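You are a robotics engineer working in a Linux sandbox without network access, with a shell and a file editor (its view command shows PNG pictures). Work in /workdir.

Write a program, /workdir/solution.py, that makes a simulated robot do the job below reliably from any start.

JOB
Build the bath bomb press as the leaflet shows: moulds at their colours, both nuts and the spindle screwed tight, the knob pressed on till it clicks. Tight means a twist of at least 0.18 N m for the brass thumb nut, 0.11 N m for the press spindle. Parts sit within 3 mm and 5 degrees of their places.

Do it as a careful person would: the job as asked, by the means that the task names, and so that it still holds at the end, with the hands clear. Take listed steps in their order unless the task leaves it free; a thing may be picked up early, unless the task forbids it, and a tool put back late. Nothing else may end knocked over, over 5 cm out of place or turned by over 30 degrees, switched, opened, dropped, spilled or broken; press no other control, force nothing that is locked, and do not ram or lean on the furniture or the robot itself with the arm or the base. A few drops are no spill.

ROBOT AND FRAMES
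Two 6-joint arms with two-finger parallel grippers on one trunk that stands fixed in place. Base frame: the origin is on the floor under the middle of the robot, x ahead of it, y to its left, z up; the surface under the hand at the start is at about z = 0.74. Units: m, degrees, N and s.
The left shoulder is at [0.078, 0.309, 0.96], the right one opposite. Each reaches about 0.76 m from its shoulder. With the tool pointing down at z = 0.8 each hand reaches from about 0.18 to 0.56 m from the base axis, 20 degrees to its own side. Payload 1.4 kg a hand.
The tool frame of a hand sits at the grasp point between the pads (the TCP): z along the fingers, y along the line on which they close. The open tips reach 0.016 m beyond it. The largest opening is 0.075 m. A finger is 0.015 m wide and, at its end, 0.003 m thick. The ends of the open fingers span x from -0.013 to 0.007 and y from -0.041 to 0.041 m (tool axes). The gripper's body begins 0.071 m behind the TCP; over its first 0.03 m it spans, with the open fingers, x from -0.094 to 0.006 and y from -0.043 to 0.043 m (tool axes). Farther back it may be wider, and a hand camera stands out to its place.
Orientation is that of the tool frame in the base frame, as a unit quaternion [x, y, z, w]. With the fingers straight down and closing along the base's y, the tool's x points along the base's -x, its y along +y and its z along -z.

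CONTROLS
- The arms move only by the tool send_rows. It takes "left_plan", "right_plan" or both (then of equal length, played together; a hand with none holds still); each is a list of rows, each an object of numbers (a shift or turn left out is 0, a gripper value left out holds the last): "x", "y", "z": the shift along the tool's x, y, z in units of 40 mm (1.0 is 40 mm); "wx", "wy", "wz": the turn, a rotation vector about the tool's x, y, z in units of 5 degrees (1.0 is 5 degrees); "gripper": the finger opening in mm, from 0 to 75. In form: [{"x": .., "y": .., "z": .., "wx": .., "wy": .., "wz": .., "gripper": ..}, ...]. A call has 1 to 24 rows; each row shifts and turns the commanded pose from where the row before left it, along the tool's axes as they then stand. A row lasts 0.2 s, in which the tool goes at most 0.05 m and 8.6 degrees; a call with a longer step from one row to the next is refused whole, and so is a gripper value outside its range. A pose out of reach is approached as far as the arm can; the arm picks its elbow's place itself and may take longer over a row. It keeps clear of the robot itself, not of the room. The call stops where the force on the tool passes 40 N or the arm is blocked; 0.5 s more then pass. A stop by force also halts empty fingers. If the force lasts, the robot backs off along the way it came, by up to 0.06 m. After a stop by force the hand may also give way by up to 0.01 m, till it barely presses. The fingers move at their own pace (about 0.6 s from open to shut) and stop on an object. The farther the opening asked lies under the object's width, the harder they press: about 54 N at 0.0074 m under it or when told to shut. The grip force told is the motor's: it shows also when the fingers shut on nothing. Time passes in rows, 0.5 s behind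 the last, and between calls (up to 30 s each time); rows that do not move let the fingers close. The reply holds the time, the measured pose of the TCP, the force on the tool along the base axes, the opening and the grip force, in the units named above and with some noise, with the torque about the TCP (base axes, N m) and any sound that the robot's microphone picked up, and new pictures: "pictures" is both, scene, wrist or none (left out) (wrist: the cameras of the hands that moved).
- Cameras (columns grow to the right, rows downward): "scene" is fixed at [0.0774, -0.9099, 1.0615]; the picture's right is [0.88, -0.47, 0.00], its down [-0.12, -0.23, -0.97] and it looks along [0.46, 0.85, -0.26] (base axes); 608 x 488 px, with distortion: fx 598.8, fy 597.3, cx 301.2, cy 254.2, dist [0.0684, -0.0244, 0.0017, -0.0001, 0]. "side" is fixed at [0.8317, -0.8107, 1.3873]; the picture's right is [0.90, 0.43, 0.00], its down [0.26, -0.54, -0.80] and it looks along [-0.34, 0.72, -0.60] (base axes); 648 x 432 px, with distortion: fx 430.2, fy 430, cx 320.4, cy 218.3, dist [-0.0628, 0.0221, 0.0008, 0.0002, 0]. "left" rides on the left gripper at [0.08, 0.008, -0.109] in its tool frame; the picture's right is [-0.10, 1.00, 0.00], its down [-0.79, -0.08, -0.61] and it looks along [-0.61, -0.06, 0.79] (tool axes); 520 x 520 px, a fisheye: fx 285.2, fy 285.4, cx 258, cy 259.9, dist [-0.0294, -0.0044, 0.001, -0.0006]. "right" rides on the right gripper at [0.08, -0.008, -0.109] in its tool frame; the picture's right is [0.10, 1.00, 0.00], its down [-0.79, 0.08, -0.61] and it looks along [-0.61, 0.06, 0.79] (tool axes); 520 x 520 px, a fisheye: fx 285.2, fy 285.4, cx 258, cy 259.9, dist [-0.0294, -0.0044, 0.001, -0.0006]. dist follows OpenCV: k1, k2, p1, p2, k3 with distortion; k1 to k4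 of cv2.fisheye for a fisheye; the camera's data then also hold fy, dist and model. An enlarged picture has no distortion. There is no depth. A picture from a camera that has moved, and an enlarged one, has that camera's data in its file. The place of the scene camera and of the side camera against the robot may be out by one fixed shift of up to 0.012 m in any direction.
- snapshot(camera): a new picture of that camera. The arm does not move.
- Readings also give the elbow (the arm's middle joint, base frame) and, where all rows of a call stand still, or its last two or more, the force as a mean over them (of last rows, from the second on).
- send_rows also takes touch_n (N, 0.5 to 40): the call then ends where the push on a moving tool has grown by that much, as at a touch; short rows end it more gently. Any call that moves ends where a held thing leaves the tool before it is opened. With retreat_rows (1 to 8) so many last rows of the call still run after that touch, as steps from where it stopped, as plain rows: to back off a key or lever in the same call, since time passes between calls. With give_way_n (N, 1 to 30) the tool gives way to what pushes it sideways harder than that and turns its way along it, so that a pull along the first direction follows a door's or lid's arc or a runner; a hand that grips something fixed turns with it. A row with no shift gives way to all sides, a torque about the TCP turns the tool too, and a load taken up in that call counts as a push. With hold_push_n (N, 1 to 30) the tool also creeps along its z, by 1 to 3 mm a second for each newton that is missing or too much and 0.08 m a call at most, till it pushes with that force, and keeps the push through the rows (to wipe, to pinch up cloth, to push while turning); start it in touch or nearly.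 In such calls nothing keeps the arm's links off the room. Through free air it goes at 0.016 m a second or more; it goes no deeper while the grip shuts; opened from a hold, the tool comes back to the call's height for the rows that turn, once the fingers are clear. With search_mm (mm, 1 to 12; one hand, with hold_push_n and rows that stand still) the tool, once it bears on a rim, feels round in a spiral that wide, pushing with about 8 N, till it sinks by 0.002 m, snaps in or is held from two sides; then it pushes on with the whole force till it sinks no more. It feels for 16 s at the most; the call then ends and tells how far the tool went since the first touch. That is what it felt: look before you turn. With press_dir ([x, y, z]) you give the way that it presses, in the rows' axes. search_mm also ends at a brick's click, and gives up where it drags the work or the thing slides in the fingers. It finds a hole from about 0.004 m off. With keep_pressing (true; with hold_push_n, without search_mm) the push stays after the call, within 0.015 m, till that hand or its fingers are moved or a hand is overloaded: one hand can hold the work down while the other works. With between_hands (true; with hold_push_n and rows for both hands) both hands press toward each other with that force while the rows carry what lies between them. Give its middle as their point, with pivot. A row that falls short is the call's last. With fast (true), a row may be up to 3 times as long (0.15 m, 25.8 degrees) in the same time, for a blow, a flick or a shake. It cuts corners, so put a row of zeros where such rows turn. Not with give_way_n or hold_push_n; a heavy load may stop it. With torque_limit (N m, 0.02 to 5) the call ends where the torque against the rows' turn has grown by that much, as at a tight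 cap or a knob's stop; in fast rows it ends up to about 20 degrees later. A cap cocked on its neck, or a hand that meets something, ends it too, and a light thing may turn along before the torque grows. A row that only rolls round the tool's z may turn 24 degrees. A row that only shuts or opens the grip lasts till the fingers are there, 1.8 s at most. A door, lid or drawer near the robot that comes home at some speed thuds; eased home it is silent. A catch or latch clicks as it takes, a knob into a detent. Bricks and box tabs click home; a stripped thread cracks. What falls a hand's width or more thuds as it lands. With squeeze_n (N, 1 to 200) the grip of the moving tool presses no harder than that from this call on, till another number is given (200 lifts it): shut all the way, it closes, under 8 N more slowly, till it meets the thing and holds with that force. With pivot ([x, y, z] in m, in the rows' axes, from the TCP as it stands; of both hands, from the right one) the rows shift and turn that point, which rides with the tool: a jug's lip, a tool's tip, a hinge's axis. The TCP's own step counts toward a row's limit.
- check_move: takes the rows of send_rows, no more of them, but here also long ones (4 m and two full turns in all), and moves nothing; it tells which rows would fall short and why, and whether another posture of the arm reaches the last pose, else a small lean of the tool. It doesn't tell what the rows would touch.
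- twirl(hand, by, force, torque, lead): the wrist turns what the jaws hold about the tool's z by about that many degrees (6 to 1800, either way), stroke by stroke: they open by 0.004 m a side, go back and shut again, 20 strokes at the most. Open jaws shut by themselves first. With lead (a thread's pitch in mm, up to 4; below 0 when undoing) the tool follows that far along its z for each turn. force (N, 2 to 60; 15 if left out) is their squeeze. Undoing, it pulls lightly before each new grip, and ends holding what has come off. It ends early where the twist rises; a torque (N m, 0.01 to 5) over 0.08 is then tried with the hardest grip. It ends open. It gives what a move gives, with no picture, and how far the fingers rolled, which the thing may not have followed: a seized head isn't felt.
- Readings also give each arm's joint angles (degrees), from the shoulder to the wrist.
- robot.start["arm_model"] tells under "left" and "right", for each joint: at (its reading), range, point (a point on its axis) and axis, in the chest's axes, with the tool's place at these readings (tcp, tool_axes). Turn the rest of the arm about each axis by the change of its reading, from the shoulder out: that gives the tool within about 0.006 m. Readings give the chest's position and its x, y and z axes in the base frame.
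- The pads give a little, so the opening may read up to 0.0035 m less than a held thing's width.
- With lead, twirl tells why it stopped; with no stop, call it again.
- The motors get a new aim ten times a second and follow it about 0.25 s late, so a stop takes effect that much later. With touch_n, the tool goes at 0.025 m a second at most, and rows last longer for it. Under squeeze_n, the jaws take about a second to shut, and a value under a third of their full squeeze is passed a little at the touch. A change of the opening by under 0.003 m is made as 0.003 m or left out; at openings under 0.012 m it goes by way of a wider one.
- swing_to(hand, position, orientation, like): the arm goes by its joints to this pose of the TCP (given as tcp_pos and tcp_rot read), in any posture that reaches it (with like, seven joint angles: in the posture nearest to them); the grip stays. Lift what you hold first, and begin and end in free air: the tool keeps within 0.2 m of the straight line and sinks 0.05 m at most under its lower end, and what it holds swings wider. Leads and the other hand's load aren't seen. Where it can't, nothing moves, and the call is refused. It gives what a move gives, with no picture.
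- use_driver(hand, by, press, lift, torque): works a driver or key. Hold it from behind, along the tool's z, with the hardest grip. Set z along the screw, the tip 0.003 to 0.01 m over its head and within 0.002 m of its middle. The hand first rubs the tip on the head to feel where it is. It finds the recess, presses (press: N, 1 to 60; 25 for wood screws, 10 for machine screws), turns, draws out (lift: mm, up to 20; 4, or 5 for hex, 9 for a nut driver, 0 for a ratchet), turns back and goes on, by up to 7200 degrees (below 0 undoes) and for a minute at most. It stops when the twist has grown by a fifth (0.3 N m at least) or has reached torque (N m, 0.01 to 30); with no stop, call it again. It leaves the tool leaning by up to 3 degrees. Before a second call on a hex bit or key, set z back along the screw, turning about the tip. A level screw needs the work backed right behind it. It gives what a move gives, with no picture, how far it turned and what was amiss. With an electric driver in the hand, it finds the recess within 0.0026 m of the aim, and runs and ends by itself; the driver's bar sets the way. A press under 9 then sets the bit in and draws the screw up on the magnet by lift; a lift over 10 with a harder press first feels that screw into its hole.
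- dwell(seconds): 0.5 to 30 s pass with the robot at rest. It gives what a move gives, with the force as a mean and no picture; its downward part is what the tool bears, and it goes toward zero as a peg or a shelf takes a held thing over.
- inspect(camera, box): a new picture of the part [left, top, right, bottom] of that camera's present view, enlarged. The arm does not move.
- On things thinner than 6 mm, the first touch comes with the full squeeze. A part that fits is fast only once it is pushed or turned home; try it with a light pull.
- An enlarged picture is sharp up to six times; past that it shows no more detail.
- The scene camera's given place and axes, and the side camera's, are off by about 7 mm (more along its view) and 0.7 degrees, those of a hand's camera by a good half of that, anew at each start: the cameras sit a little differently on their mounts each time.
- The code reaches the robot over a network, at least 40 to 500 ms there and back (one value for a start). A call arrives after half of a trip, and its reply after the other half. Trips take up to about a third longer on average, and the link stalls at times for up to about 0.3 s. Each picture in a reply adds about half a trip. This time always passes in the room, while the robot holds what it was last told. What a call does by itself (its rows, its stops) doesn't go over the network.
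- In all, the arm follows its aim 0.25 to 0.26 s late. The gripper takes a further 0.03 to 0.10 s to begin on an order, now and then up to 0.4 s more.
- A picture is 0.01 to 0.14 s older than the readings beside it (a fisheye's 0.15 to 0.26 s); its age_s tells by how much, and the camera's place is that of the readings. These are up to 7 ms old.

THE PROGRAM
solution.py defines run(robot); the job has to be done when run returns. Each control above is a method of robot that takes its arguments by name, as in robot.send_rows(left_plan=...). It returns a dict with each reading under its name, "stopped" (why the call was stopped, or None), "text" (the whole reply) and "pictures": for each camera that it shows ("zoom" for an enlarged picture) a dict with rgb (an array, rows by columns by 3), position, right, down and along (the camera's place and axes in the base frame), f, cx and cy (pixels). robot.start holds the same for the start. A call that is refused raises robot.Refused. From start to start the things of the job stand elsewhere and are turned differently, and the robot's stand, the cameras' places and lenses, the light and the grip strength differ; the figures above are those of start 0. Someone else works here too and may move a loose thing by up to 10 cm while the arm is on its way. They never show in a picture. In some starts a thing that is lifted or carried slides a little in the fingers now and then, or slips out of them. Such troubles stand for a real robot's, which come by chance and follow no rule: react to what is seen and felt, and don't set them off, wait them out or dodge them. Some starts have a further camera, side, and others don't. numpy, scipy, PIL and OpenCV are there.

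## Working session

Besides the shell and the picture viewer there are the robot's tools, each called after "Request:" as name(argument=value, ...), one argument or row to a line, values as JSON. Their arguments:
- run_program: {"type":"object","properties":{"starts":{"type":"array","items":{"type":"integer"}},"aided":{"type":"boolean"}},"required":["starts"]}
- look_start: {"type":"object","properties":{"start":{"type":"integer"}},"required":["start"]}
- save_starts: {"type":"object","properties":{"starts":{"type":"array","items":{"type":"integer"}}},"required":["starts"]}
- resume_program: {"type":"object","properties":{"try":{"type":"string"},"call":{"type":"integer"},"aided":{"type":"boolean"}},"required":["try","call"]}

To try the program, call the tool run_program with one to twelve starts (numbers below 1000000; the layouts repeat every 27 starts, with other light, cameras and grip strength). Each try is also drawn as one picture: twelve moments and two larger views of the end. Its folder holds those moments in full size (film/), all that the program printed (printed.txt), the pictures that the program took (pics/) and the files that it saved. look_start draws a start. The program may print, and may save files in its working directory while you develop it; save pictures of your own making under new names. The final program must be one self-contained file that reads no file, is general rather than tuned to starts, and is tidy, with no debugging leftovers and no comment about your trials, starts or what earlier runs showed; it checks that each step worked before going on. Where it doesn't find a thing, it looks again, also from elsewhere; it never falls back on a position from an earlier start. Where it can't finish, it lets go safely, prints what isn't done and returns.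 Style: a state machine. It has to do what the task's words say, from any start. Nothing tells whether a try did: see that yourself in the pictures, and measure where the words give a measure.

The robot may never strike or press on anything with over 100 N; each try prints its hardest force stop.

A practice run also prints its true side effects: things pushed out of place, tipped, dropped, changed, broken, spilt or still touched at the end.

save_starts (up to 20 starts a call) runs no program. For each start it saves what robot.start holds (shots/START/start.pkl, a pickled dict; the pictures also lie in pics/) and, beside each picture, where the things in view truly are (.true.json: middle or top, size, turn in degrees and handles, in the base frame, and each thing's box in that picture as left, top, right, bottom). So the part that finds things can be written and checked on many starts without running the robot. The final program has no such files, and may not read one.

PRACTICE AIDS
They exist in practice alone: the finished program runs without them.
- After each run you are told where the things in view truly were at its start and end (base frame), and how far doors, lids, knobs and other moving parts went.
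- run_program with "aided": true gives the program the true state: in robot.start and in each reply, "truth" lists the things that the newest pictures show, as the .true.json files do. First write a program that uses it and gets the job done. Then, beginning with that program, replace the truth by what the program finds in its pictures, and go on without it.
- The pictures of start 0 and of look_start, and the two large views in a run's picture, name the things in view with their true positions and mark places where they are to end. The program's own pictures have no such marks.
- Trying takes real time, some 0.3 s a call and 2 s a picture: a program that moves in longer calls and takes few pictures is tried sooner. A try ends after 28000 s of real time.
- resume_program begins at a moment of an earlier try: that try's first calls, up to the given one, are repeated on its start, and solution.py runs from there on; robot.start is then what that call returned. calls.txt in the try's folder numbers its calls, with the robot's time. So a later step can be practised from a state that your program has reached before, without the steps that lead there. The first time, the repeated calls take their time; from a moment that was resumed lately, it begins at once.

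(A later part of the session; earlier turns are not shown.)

```bash
cd /workdir; cat src/p4_world.py
```

```text
# ---------------------------------------------------------------- what is known

ARM_DOUBT = np.concatenate([np.array([0.7, 0.7, 0.7, 3.5, 3.5, 3.5, 0, 0.03, 0.1, 0.3, 1.0, 0]) * DEG,
                            np.array([0.05, 0.05, 0.07, 0.12, 0.12, 0.12]) * DEG, spread(18, 1.2)])
DRIFT = slice(12, 18)
SIGHT = 0.38
SURE = 0.5


class Body:
    """A thing or a camera: its pose on its parent, which is an arm, another body or the room."""

    def __init__(self, name, shape, parent, local):
        self.name, self.shape, self.parent, self.local = name, shape, parent, local
        self.fit, self.confirmed = None, False

    def seen(self):
        return self.fit is not None and self.fit.merit() > SURE

    def pose(self):
        return self.parent.pose() @ self.local if self.parent else self.local

    def jacobian(self, size):
        result = self.parent.jacobian(size) if self.parent else np.zeros((6, size))
        result[:, self.block] += adjoint(self.pose())
        return result

    def nudge(self, step):
        self.local = self.local @ from_twist(step)

    def deck(self, tiles):
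        """The tiles that lie over this body, at the height of its deck."""
        tiles = tiles * (1, 1, 0) + (self.pose()[2, 3] + self.shape.deck * MM) * Z
        return tiles[self.shape.gap(carry(inverse(self.pose()), tiles)) < 30 * MM]

    def scatter(self, doubt):
        return scatter(self.local, doubt, np.array([0, 0, 8 * MM]) if isinstance(self.parent, Arm) else None)


def scatter(place, doubt, pivot=None):
    """The covariance of a pose that is in doubt along its parent's axes and about a pivot."""
    root = adjoint(inverse(place) @ shift(place[:3, 3] if pivot is None else pivot)) * doubt
    return root @ root.T


@dataclass
class Fit:
    """A thing's pose before a camera, how firmly the picture fixes it, and the share of edges found."""
    placed: np.ndarray
    firmness: np.ndarray
    pull: np.ndarray
    share: float
    colour: float
    count: int
    surprise: float

    def merit(self, colourless=0.8):
        """How well the picture bears the pose out; a fit with no colour to it keeps that share."""
        return self.share * min(1, colourless + self.colour) - 0.005 * self.surprise


class World:
    """The filter over both arms, their cameras and all things."""

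    def __init__(self, start):
        self.members, self.things, self.refuted, self.cov = [], [], [], np.zeros((0, 0))
        self.arms = [Arm(start, side) for side in ('left', 'right')]
        for arm in self.arms:
            picture = start['pictures'][arm.side]
            axes = Rotation.from_matrix(np.transpose([picture[key] for key in ('right', 'down', 'along')])).as_matrix()
            self.enrol(arm, ARM_DOUBT)
            arm.camera = self.enrol(Body('camera', None, arm, inverse(arm.reading) @ pose(axes, picture['position'])),
                                    spread((3, 3, 5), 0.3))
            arm.hand = self.enrol(Body('hand', hand_shape(arm.opening), arm, pose()), np.zeros(6))

    def enrol(self, member, doubt):
        member.block = slice(len(self.cov), len(self.cov) + len(doubt))
        self.cov = np.pad(self.cov, (0, len(doubt)))
        self.members.append(member)
        self.doubt(member, doubt)
        return member

    def doubt(self, member, more):
        self.cov[member.block, member.block] += np.diag(np.square(more))

    def add(self, name, place, cov):
        body = self.enrol(Body(name, SHAPES[name], None, place), np.zeros(6))
        self.cov[body.block, body.block] = cov
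        self.things.append(body)
        return body

    def forget(self, body):
        if not body.confirmed:
            self.refuted.append((body.name, body.pose()))
        self.things.remove(body)
        self.members.remove(body)
        kept = np.concatenate([np.arange(len(self.cov))[member.block] for member in self.members])
        self.cov, start = self.cov[np.ix_(kept, kept)], 0
        for member in self.members:
            member.block = slice(start, start + member.block.stop - member.block.start)
            start = member.block.stop

    def loosen(self, body, doubt):
        self.cov[body.block, body.block] += body.scatter(doubt)

    def reframe(self, body, symmetry):
        """Describes a body in another frame in which it looks the same."""
        slope, body.local = adjoint(inverse(symmetry)), body.local @ symmetry
        self.cov[body.block] = slope @ self.cov[body.block]
        self.cov[:, body.block] = self.cov[:, body.block] @ slope.T

    def hand_over(self, body, parent):
        """Gives a body another parent and keeps all that is known of its pose."""
        body.local, slope = self.relation(body, parent)
        body.parent = parent
        self.cov[body.block] = slope @ self.cov
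        self.cov[:, body.block] = self.cov @ slope.T

    def relation(self, body, frame):
        """A body's pose in a frame, and how it changes with the filter's state."""
        place, slope = body.pose(), body.jacobian(len(self.cov))
        if frame is None:
            return place, adjoint(inverse(place)) @ slope
        return inverse(frame.pose()) @ place, adjoint(inverse(place)) @ (slope - frame.jacobian(len(self.cov)))

    def learn(self, body, frame, measured, firmness, pull=np.zeros(6)):
        """The iterated Kalman update for a measured pose of body in frame."""
        total = np.zeros(len(self.cov))
        for _ in range(5):
            placed, slope = self.relation(body, frame)
            link = self.cov @ slope.T
            gain = link @ np.linalg.inv(np.eye(6) + firmness @ slope @ link)
            step = gain @ (firmness @ (slope @ total - to_twist(inverse(measured) @ placed)) + pull) - total
            total += step
            for member in self.members:
                member.nudge(step[member.block])
            if abs(step).max() < 2e-3:
                break
        self.cov -= gain @ firmness @ link.T
        self.cov = (self.cov + self.cov.T) / 2

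    def drift(self, arm):
        """Lets the part of an arm's error that depends on its posture fade as the arm moves."""
        kept = np.exp(-norm(arm.q - arm.seen_from) / (30 * DEG) - 0.02)
        block = np.arange(len(self.cov))[arm.block][DRIFT]
        arm.errors[DRIFT] *= kept
        arm.seen_from = arm.q
        self.cov[block] *= kept
        self.cov[:, block] *= kept
        self.cov[block, block] += (1 - kept ** 2) * ARM_DOUBT[DRIFT] ** 2

    def absorb(self, view, arm, watched):
        """Fits the fingers and every thing in view to a picture; each thing keeps its fit.

        watched tells by how much some things may have shifted since they were last seen.
        """
        self.drift(arm)
        for each in self.arms:
            each.hand.shape = hand_shape(each.opening, each is not arm)
        view.arm, view.q = arm, arm.q
        view.screens = [(inverse(arm.camera.pose()) @ each.hand.pose(), each.hand.shape) for each in self.arms]
        if not arm.held:
            self.match(view, arm.hand)
            view.screens[self.arms.index(arm)] = inverse(arm.camera.local), arm.hand.shape
        eye = arm.camera.pose()[:3, 3]
        for thing in sorted(self.things, key=lambda t: (norm(t.pose()[:3, 3] - eye) + 0.1) / len(t.shape.edges) ** 0.5):
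            self.match(view, thing, watched.get(thing))

    def match(self, view, body, slack=None):
        camera, bare = view.arm.camera, body is view.arm.hand
        placed, slope = self.relation(body, camera)
        body.fit = None
        if norm(placed[:3, 3]) > SIGHT + body.shape.radius:
            return
        cov = slope @ self.cov @ slope.T
        screens = [] if bare else view.screens + self.screens(camera.pose(), body)
        body.fit = fit_shape(view, body.shape, placed, cov, screens, bare)
        for times, least in ((1, SURE), (3, 0.62)) if slack is not None else ():
            other = fit_shape(view, body.shape, placed, cov + body.scatter(times * slack), screens)
            if other and other.merit() > max(least, body.fit.merit() + 0.08 if body.fit else 0):
                note('  shifted', body.name, to_twist(inverse(placed) @ other.placed) / spread(1, 1), body.fit and round(body.fit.merit(), 2), round(other.merit(), 2))  # dev
                self.loosen(body, times * slack)
                body.fit = other
            if body.fit is None or body.seen():
                break
        if body.seen():
            self.learn(body, camera, body.fit.placed, body.fit.firmness, body.fit.pull)
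            body.confirmed |= body.fit.merit() > 0.65 and norm(placed[:3, 3]) < 0.2

    def screens(self, camera, but=None):
        return [(inverse(camera) @ thing.pose(), thing.shape) for thing in self.things if thing is not but]

    def locate(self, body, view):
        """Tries rough guesses round a strayed body's last place; takes it back among the things if one fits."""
        last, doubt, best = body.local, spread((20, 40, 0.1), (0.05, 0.05, 5)), (0.55, None)
        guesses = grid((0, -0.08, 0.08), (0, -0.11, 0.11), np.array([0, -15, 15, -30, 30]) * DEG)
        for x, y, yaw in sorted(guesses, key=lambda guess: norm(guess * (1, 1, 0.25))):
            for flip in (0, np.pi):
                body.local = shift((x, y, 0)) @ last @ yawed(yaw + flip)
                placed, slope = self.relation(body, view.arm.camera)
                fit = fit_shape(view, body.shape, placed, slope @ self.cov @ slope.T + body.scatter(doubt), view.screens)
                if fit and fit.count > 100 and fit.merit(0.2) > best[0]:
                    best = fit.merit(0.2), body.local
            if best[1] is not None:
                body.local = best[1]
                self.loosen(body, doubt)
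                self.things.append(body)
                return self.match(view, body)
        body.local = last

    def find(self, names, views, guesses=None, least=0.52):
        """Searches the pictures for things and adds those found.

        Given guesses, it tries them first, and also looks for things that lie upset or on other things.
        """
        for view in views:
            view.eye = view.arm.pose(view.q) @ view.arm.camera.local
        wanted, claims = list(names), []

        def accept(merit, name, place, cov, guessed):
            if name in wanted and (guessed or not self.taken(SHAPES[name], place)):
                note('  found', name, round(merit, 2), place[:3, 3] / MM, place[:3, 2])  # dev
                self.add(name, place, cov)
                wanted.remove(name)

        for name in dict.fromkeys(names):
            for place, guessed in self.leads(name, names.count(name), views, guesses):
                if guessed or not self.taken(SHAPES[name], place):
                    merit, place, cov = self.claim(name, place, views, guesses is not None)
                    claims.append((merit, name, place, cov, guessed))
                    if merit > (0.7 if guesses is None else 0.78):
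                        accept(*claims.pop())
                if name not in wanted:
                    break
        for claim in sorted(claims, key=lambda claim: -claim[0]):
            if claim[0] > least:
                accept(*claim)

    def leads(self, name, count, views, guesses):
        """Places worth a closer fit, each with whether it is one of the guesses."""
        shape, tiles = SHAPES[name], grid(np.arange(0.22, 0.77, 0.06), np.arange(-0.69, 0.52, 0.06), [TABLE])
        yield from ((guess, True) for guess in guesses or ())
        if guesses is not None:
            tiles = np.vstack([tiles, *(thing.deck(tiles) for thing in self.things if thing.shape.deck is not None)])
        rests, leads = resting_poses(name, guesses is not None), []
        for view in views:
            near = norm(tiles - view.eye[:3, 3]) < 0.42 if view.focus is None else norm((tiles - view.focus)[:, :2]) < 0.16
            leads += self.sweep(view, shape, rests, tiles[near], count + 2 + 5 * (guesses is not None))
        yield from ((place, False) for place in distinct(leads, 20))

    def sweep(self, view, shape, rests, tiles, count):
        """The likeliest places of a shape on some tiles by one picture, with their rates."""
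        leads, screens = [], view.screens + self.screens(view.eye)
        steps = grid(*[np.arange(-28, 29, 4) * MM] * 2, [0])
        tint, camera = view.chart(2)[8 + shape.colours[0]], inverse(view.eye)
        for tile, rest in itertools.product(tiles, rests):
            placed = camera @ shift(tile) @ rest
            moves = np.hstack([steps @ rest[:3, :3], 0 * steps])
            pixels = view.project(carry(placed, shape.spots[::5] + moves[::2, None, :3]))
            if (view.sample(tint, pixels)[..., 0] * view.inside(pixels)).mean(1).max() < 0.25:
                continue
            edges, spots, colours = visible(view, shape, placed, screens)
            if len(edges) >= 0.22 * len(shape.edges) and len(spots) >= 4:
                rates = view.rate(placed, moves, edges[::1 + len(edges) // 90], spots, colours, 2)
                leads += [(rates[i], shift(tile + steps[i]) @ rest) for i in peaks(steps, rates, 10 * MM, 2, 0.8)]
        free = (lead for lead in sorted(leads, key=lambda lead: -lead[0]) if not self.taken(shape, lead[1]))
        leads = list(itertools.islice(free, 12 * count))
        return [(max(rate for rate, other in leads if other is place), place) for place in distinct(leads, count)]

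    def claim(self, name, guess, views, upset):
        """The merit, pose and covariance of a thing near a guess; a part may also lean on something."""
        shape = SHAPES[name]
        merit, place, cov = self.evidence(shape, guess, spread(3, (0.5, 0.5, 5 * (upset or not shape.round))), views)
        if shape.mass and 0.3 < merit < 0.78:
            leaning = self.evidence(shape, guess, spread((4, 4, 5), 8 if shape.round else 4), views)
            if leaning[0] > merit + 0.04 and carry(leaning[1], shape.cloud)[:, 2].min() > TABLE - 5 * MM:
                merit, place, cov = leaning
        strikes = sum(other == name and alike(place, old) for other, old in self.refuted)
        return merit - 0.08 * strikes, place, cov

    def evidence(self, shape, guess, doubt, views):
        """How well all pictures together bear out a shape near a guess, and its pose and covariance by them."""
        prior = np.linalg.inv(scatter(guess, doubt + 1e-4, carry(guess, shape.middle)))
        place, cov, unsure = guess, np.linalg.inv(prior), spread(1.5, 0.5) ** 2
        for _ in range(2):
            fits = [(view, fit_shape(view, shape, inverse(view.eye) @ place, cov, view.screens + self.screens(view.eye)))
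                    for view in views]
            fits = [(view, fit) for view, fit in fits if fit]
            weights = np.array([fit.count / norm(fit.placed[:3, 3]) ** 3 for _, fit in fits])
            merit = weights @ [fit.merit(0.3) for _, fit in fits] / (weights.sum() + 1e-9)
            if merit < 0.3:
                break
            firmness, pull = prior.copy(), prior @ to_twist(inverse(place) @ guess)
            for view, fit in fits:
                soften = np.linalg.inv(np.eye(6) + fit.firmness * unsure) * (fit.merit(0.3) > 0.8 * merit)
                firmness += soften @ fit.firmness
                pull += soften @ (fit.firmness @ to_twist(inverse(place) @ view.eye @ fit.placed) + fit.pull)
            place, cov = place @ from_twist(np.linalg.solve(firmness, pull)), np.linalg.inv(firmness) + np.diag(unsure)
        return merit, place, cov

    def taken(self, shape, place):
        """Whether a part at this place would stand well inside another one."""
        core = carry(place, (shape.cloud + shape.middle) / 2)
        return shape.mass and any(other.shape.gap(carry(inverse(other.pose()), core)).min() < -2 * MM
                                  for other in self.things if other.shape.mass
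                                  and norm(carry(other.pose(), other.shape.middle) - core[0]) < shape.radius + other.shape.radius)


def alike(place, other):
    return norm(place[:3, 3] - other[:3, 3]) < 8 * MM and place[:3, 2] @ other[:3, 2] > 0.95


def distinct(leads, count):
    """The places of the best leads that differ."""
    if not leads:
        return []
    rates = np.array([rate for rate, _ in leads])
    places = np.array([np.append(place[:3, 3], 15 * MM * place[:3, 2]) for _, place in leads])
    return [leads[i][1] for i in peaks(places, rates, 6 * MM, count, 0.4)]


def visible(view, shape, placed, screens, bare=False):
    """The edge points, spots and spots' colours of a shape that the camera should see."""
    eye = inverse(placed)[:3, 3]
    edges = shape.outline(eye)
    points = np.vstack([edges[:, :3], shape.spots])
    ahead = carry(placed, points)
    shown = view.inside(view.project(ahead)) & (ahead[:, 2] > 0.02)
    if shown.any() and not bare:
        shown &= ~shape.hides(points, eye, -0.2 * MM)
        sight = carry(placed, shape.middle)
        for where, other in screens:
            middle = carry(where, other.middle)
            along = np.clip(middle @ sight / (sight @ sight), 0, 1)
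            if norm(middle - along * sight) < other.radius + along * shape.radius + 5 * MM:
                local = inverse(where)
                shown[shown] = ~other.hides(carry(local, ahead[shown]), local[:3, 3], 0.8 * MM)
    return edges[shown[:len(edges)]], shape.spots[shown[len(edges):]], shape.colours[shown[len(edges):]]


def fit_shape(view, shape, placed, cov, screens, bare=False):
    """The best fit of a shape near a pose that is known to cov; None if too little of it shows."""
    cov = cov + np.diag(spread(0.1, 0.02) ** 2)
    seen = visible(view, shape, placed, screens, bare)
    if len(seen[0]) < 20:
        return None
    fits = []
    for move in likely_moves(view, placed, cov, *seen):
        start = placed @ from_twist(move)
        if norm(move[:3]) > 3 * MM:
            seen = visible(view, shape, start, screens, bare)
        if len(seen[0]) >= 20:
            fits.append(refine(view, start, placed, cov, *seen))
    return max(fits, key=Fit.merit, default=None)


def likely_moves(view, placed, cov, edges, spots, colours):
    """A beam search, coarse to fine, along the ways in which the outline is most in doubt."""
    edges = edges[::1 + len(edges) // 130]
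    root = np.linalg.cholesky(cov)
    _, pixels, ways = np.linalg.svd(view.trace(placed, edges)[2] @ root / np.sqrt(len(edges)), full_matrices=False)
    if pixels[0] < 0.8:
        return np.zeros((1, 6))
    step = 1.0
    while np.prod(2 * (3 * pixels // step) + 1) > 8000:
        step *= 2
    beam, reach = np.zeros((1, 6)), 3 * pixels // step
    while step >= 1:
        tries = (beam[:, None] + grid(*(np.arange(-n, n + 1) for n in reach)) * step / (pixels + 1e-9)).reshape(-1, 6)
        rates = view.rate(placed, tries @ ways @ root.T, edges, spots, colours, max(step / 2, 1)) * np.exp(-0.01 * norm(tries) ** 2)
        beam = tries[peaks(tries * pixels, rates, max(1.5 * step, 2.5), 8 if step > 1 else 3, 0.85)]
        step /= 2
        reach = 1 * (2 * pixels > step)
    return beam @ ways @ root.T


def peaks(places, rates, apart, count, floor):
    """Indices of the highest rates that lie apart and reach a share of the best."""
    chosen, free = [], rates >= floor * rates.max()
    while free.any() and len(chosen) < count:
        chosen.append(np.where(free, rates, -1).argmax())
        free &= norm(places - places[chosen[-1]]) > apart
    return chosen


def refine(view, placed, expected, cov, edges, spots, colours):
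    """Draws an outline onto the picture's edges."""
    prior = np.linalg.inv(cov)
    for reach in (3, 2, 1.5):
        pixels, normals, slope = view.trace(placed, edges)
        offsets, strength = view.nearest_edges(pixels, normals, reach)
        trust = np.minimum(strength / 0.5, 1) * (strength > 0.12) / (0.7 ** 2 + (0.4 * MM * norm(slope[:, :3])) ** 2)
        strayed, step = to_twist(inverse(expected) @ placed), np.zeros(6)
        for _ in range(4):
            weighted = slope.T * trust / (1 + ((offsets - slope @ step) / (0.35 * reach)) ** 2)
            step = np.linalg.solve(prior + weighted @ slope, weighted @ offsets - prior @ strayed)
        placed, offsets = placed @ from_twist(step), offsets - slope @ step
    soften = np.linalg.inv(np.eye(6) + weighted @ slope * spread(0.12, 0.05) ** 2)
    shades = np.round(view.project(carry(placed, spots))).astype(int).clip(0, view.size - 1)
    return Fit(placed, soften @ weighted @ slope, soften @ weighted @ offsets,
               share=np.mean((strength > 0.15) * np.exp(-(offsets / 1.1) ** 4)),
               colour=view.chart(1)[8 + colours, shades[:, 1], shades[:, 0]].mean() if len(spots) else 1.0,
               count=len(edges), surprise=(strayed + step) @ prior @ (strayed + step))
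```

```bash
cd /workdir; cat src/p5_plan.py src/p6_rig.py
```

```text
# ---------------------------------------------------------------- planning

FAR = 30 * MM


class Room:
    """What an arm must keep clear of: the table, the things and the other hand."""

    def __init__(self, world, arm, but=()):
        placed = [(thing.pose(), thing.shape) for thing in world.things if thing is not arm.held and thing not in but]
        placed += [(other.pose(), hand_shape(other.opening)) for other in world.arms if other not in (arm, *but)]
        clouds = [carry(place, shape.cloud) for place, shape in placed]
        self.solids = [(inverse(place), shape) for place, shape in placed]
        self.cloud = np.vstack(clouds)
        self.low = np.array([cloud.min(0) for cloud in clouds]) - FAR
        self.high = np.array([cloud.max(0) for cloud in clouds]) + FAR

    def gaps(self, place, shape, floor=TABLE):
        """Points on or near a shape at this place, and how much room there is at each."""
        own = carry(place, shape.cloud)
        gaps = np.minimum(own[:, 2] - floor, FAR)
        for k in np.flatnonzero(((own.max(0) > self.low) & (own.min(0) < self.high)).all(1)):
            near = ((own > self.low[k]) & (own < self.high[k])).all(1)
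            local, other = self.solids[k]
            gaps[near] = np.minimum(gaps[near], other.gap(carry(local, own[near])))
        others = self.cloud[((self.cloud > own.min(0) - FAR) & (self.cloud < own.max(0) + FAR)).all(1)]
        return np.vstack([own, others]), np.append(gaps, shape.gap(carry(inverse(place), others)))

    def clear(self, place, shape):
        """Whether a part at this place would lie on the bare table, well away from all else."""
        return self.gaps(shift(-5 * MM * Z) @ place, shape, floor=-1)[1].min() > 25 * MM

    def margin(self, tool, opening):
        """The hand's room, as a multiple of how far each part of it may stray."""
        points, gaps = self.gaps(tool, hand_shape(opening))
        return (gaps / (2.5 * MM + 0.05 * np.minimum(norm(points - tool[:3, 3]), 0.12))).min()

    def gap(self, arm, q, opening):
        """The least room round the hand and its load."""
        tool = arm.pose(q)
        movers = [(tool, hand_shape(opening))] + ([(tool @ arm.held.local, arm.held.shape)] if arm.held else [])
        return min(self.gaps(*mover)[1].min() for mover in movers)


def raised(arm, q, height):
    """The joints with the tool at least that high, turned as it is, and drawn in as far as needed."""
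    tool = arm.pose(q)
    if tool[2, 3] >= height:
        return q
    inward = unit((arm.points[0] - tool[:3, 3]) * (1, 1, 0))
    for pull in np.arange(0, 0.25, 0.02):
        higher = arm.solve(shift(pull * inward + (height - tool[2, 3]) * Z) @ tool, q)
        if higher is not None:
            return higher
    return q


def route(room, arm, goal, opening):
    """The corners of a way to the goal: as low as leaves enough room."""
    ends = [room.gap(arm, q, opening) - 2 * MM for q in (arm.q, goal)]
    best = -np.inf, None
    for height in (0, 0.86, 0.9, 0.94, 0.97, 1.0, 1.04):
        corners = [arm.q, raised(arm, arm.q, height), raised(arm, goal, height), goal]
        spare = 0
        for (a, b), need in zip(itertools.pairwise(corners), (ends[0], FAR, ends[1])):
            count = int(arm.spaced([a, b], np.zeros(1))[1] / (20 * MM))
            for share in (np.arange(count) + 1) / (count + 1):
                beyond = np.array([share, 1 - share]) * count * 20 * MM
                easing = min(np.array(ends) + 0.3 * beyond) if not height else FAR
                spare = min(spare, room.gap(arm, a + share * (b - a), opening) - min(need, easing, 22 * MM))
        if spare > best[0] + 2 * MM:
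            best = spare, corners[1:]
        if spare == 0:
            break
    note('  route', arm.side, round(arm.pose(best[1][0])[2, 3], 3), round(best[0] / MM, 1))  # dev
    return best[1]


@dataclass
class Grip:
    """Where the pads take a part: their height on it, how far ahead of the TCP, and the part's width there."""
    height: float
    ahead: float
    width: float
    lift: float = 15

    def hold(self, heading, tilt, lean=0.0):
        """The tool's pose in the part's frame."""
        return shift(self.height * MM * Z) @ pose(aimed(heading, tilt, lean)) @ shift(-self.ahead * MM * Z)

    def opening(self):
        return min(self.width + 12, 75) * MM


GRIPS = {'mould': Grip(21, 5.5, 43.8), 'cap': Grip(30.5, 10.5, 54), 'sleeve': Grip(41, 4.5, 54.8), 'tube': Grip(56.5, 9, 21, 22),
         'nut': Grip(10.5, 11.5, 29), 'spindle': Grip(46, 9.5, 28, 44), 'knob': Grip(17, 9.5, 50),
         'plate': Grip(5, 15.5, 44), 'bar': Grip(7, 15.5, 30), 'base': Grip(84, 6, 12)}
TURNS = [pose(turn(angle * DEG * Z)) for angle in range(0, 360, 15)]


def grip_of(name):
    return GRIPS['mould' if 'lower' in name else 'cap' if 'upper' in name else name]


def backed(tool, distance):
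    return tool @ shift(-distance * Z)


def turns_of(shape):
    return TURNS[::4 if shape is SHAPES['knob'] else 1 if shape.round else 12]


def holds_of(name, upright):
    """The ways to hold a part, cheapest first, each with what it costs."""
    grip, holds = grip_of(name), []
    if SHAPES[name].round:
        for tilt in (0, 10, 20, 30, 40, 48, 55) if upright else range(-180, 180, 5):
            holds.append((0.01 * abs(tilt) * upright, grip.hold(0, tilt * DEG)))
    else:
        for tilt, lean, bite in itertools.product((0, -10, -20, -30, 10, 20), range(-35, 36, 5), (9, 7, 5)):
            edge = grip.width / 2 * abs(np.sin(lean * DEG)) - grip.height * np.cos(lean * DEG)
            holds.append((0.01 * abs(tilt + 8) + 0.02 * abs(lean) + 0.2 * (9 - bite),
                          backed(grip.hold(-90 * DEG, tilt * DEG, lean * DEG), -(edge + bite) * MM)))
    return sorted(holds, key=lambda entry: entry[0])


def stages_of(name):
    """The ways to set a part down over the origin, the handiest first; x points away from the arm that takes it next."""
    upset = sorted(resting_poses(name, True), key=lambda rest: (rest[2, 2] < -0.9, rest[0, 2]))
    return [shift(TABLE * Z)] + [shift(-3 * MM * Z) @ rest for rest in upset[::4] + upset[-1:]]


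def best_turn(room, arm, place, hold, opening, rise, turns, roll=0.0):
    """The best way to turn a hold about a part's axis, so that the hand can go straight up by rise.

    Gives its worth, below zero if there is none, and the turn.
    """
    best = -1.0, None
    for spin in turns:
        tool = place @ spin @ hold
        column = [tool, backed(tool, 35 * MM), shift(rise * Z) @ tool]
        q, worth = None, np.inf
        for each in column if tool[2, 2] < -0.3 else ():
            q = arm.solve(each, q)
            worth = -1 if q is None else min(worth, (arm.ease(q) / DEG - 3) / 4)
            if worth < max(best[0], 0):
                break
        else:
            if q is not None:
                worth = min(worth, 2.5, *(room.margin(each, opening) for each in column))
                best = max(best, (worth - (2 if roll else 0.07) * abs(arm.roll(q) - roll), spin), key=lambda choice: choice[0])
    return best


def vantage(world, arm, point, distances=(0.17, 0.21, 0.26, 0.32)):
    """A tool pose that gives a hand's camera a near and free view of a point from above."""
    room, camera = Room(world, arm), arm.camera.local
    screens = [(local, shape) for local, shape in room.solids if shape.gap(carry(local, point[None]))[0] > 3 * MM]
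    outward, choices = bearing(point - arm.points[0]), []
    for distance, heading, tilt, across, down in itertools.product(
            distances, range(-90, 91, 30), (-15, 0, 15, 30), (-0.5, 0, 0.5), (-0.7, -0.3)):
        axes = aimed(outward + heading * DEG, tilt * DEG)
        ray = axes @ camera[:3, :3] @ unit(np.array([across, down, 1]))
        cost = distance + 0.2 * (1 + ray[2]) + 0.02 * norm([across, down]) + 1e-4 * abs(heading)
        choices.append((cost, point - distance * ray, axes))
    for _, eye, axes in sorted(choices, key=lambda choice: choice[0]):
        tool = pose(axes, eye - axes @ camera[:3, 3])
        q = arm.solve(tool)
        if q is not None and arm.ease(q) > 4 * DEG and room.gap(arm, q, arm.opening) > 25 * MM and not any(
                shape.hides(carry(local, point[None]), carry(local, eye), 2 * MM)[0] for local, shape in screens):
            return tool
    return None


# ---------------------------------------------------------------- moving and looking

SLIP = spread((2, 0.3, 3), (1, 5, 1))
NUDGE = spread((4, 4, 0.3), (0.3, 0.3, 2))


class Trouble(Exception):
    """A move has not gone as planned."""


class Rig:
    """The robot, and what it has learnt of itself and of the things."""

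    def __init__(self, robot):
        self.robot, self.world = robot, World(robot.start)
        self.left, self.right = self.arms = self.world.arms
        self.watched = {}

    def call(self, control, **arguments):
        try:
            reply = getattr(self.robot, control)(**arguments)
        except self.robot.Refused as refusal:
            raise Trouble(str(refusal)) from refusal
        for arm in self.arms:
            if arm.side + '_tcp_pos' in reply:
                arm.read(reply)
        return reply

    def send(self, plans, **options):
        """Sends rows for one or both arms; gives why they were stopped, if they were."""
        for first in range(0, max(map(len, plans.values())), 24):
            rows = {arm.side + '_plan': plan[first:first + 24] for arm, plan in plans.items()}
            stopped = self.call('send_rows', **rows, **options)['stopped']
            if stopped:
                note('  stopped:', stopped)  # dev
                for arm in plans:
                    arm.relax()
                return stopped

    def glide(self, ways, pace, opening=None, free=True, **options):
        """Takes arms through joint angles, starting and ending gently, at up to pace metres a row.

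        Where an arm ends in free air, its next move is reckoned from where it has got to.
        """
        length = max(arm.spaced([arm.goal, *way], np.zeros(1))[1] for arm, way in ways.items())
        for count in itertools.count(1):
            speeds = np.minimum(np.minimum(np.arange(count) + 1, count - np.arange(count)) / min(1 + pace / (12 * MM), 2 if options.get("fast") else 5), 1)
            if speeds.sum() * pace >= length:
                break
        shares = speeds.cumsum() / speeds.sum()
        first = [] if opening is None else [{'gripper': opening / MM}]
        plans = {arm: first + arm.rows(arm.spaced([arm.goal, *way], shares)[0]) + [{}] for arm, way in ways.items()}
        stopped = self.send(plans, **options)
        if stopped and not ('torque_limit' in options and 'torque' in stopped):
            raise Trouble(stopped)
        for arm in ways if free else ():
            arm.goal = arm.q
        return stopped

    def joints(self, arm, tool, near=None):
        q = arm.solve(tool, arm.q if near is None else near)
        q = arm.solve(tool) if q is None else q
        if q is None:
            raise Trouble('a pose is out of reach')
        return q

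    def travel(self, arm, tool, opening=None):
        """Takes a hand to a pose, over whatever is in the way."""
        way = route(Room(self.world, arm), arm, self.joints(arm, tool), max(arm.opening, opening or 0))
        self.glide({arm: way}, 42 * MM, opening)

    def line(self, arm, tool):
        """The joints that take the tool straight to a pose."""
        start, way = arm.pose(arm.goal), [arm.goal]
        move = to_twist(inverse(start) @ tool)
        for share in np.linspace(0, 1, 2 + int(norm(move[:3]) / (10 * MM)))[1:]:
            way.append(self.joints(arm, start @ from_twist(share * move), way[-1]))
        return way[1:]

    def slide(self, arm, tool, pace=10 * MM, free=True):
        self.glide({arm: self.line(arm, tool)}, pace, free=free)

    def grip(self, arms, opening, squeeze=200):
        self.send({arm: [{'gripper': opening / MM}] for arm in arms}, squeeze_n=squeeze)

    def look(self, arm):
        view = View(self.call('snapshot', camera=arm.side)['pictures'][arm.side])
        slack = {each.held: SLIP for each in self.arms if each.held}
        self.world.absorb(view, arm, self.watched | slack)
        shown(self, view)  # dev
        return view

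    def take(self, arm, part, grip):
        """Shuts the fingers on a part, which they centre and square up."""
        self.grip([arm], 0)
        note('  took', part.name, round(arm.opening / MM, 1))  # dev
        if abs(arm.opening / MM - grip.width + 1) > 6:
            raise Trouble(f'the fingers missed the {part.name}')
        arm.held = part
        self.world.hand_over(part, arm)
        self.world.loosen(part, spread((0.5, 3, 0.5), (3, 1, 0 if part.shape.round else 3)))
        points = grip.height * MM * Z + np.outer([-15 * MM, 15 * MM], Z if part.shape.round else Y)
        across = np.tile(part.local[1, :3], (2, 1))
        slope = np.hstack([across, np.cross(points, across)]) / (0.15 * MM)
        self.world.learn(part, arm, part.local, slope.T @ slope, -slope.T @ carry(part.local, points)[:, 1] / (0.15 * MM))

    def let_go(self, arm, onto):
        """Opens the fingers and draws them off the part."""
        part, arm.held = arm.held, None
        self.world.hand_over(part, onto)
        self.world.loosen(part, spread((1, 1, 2), (1.5, 1.5, 0.5)))
        self.grip([arm], min(arm.opening + 12 * MM, 75 * MM))
        self.slide(arm, backed(arm.pose(), 32 * MM), 14 * MM)
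```

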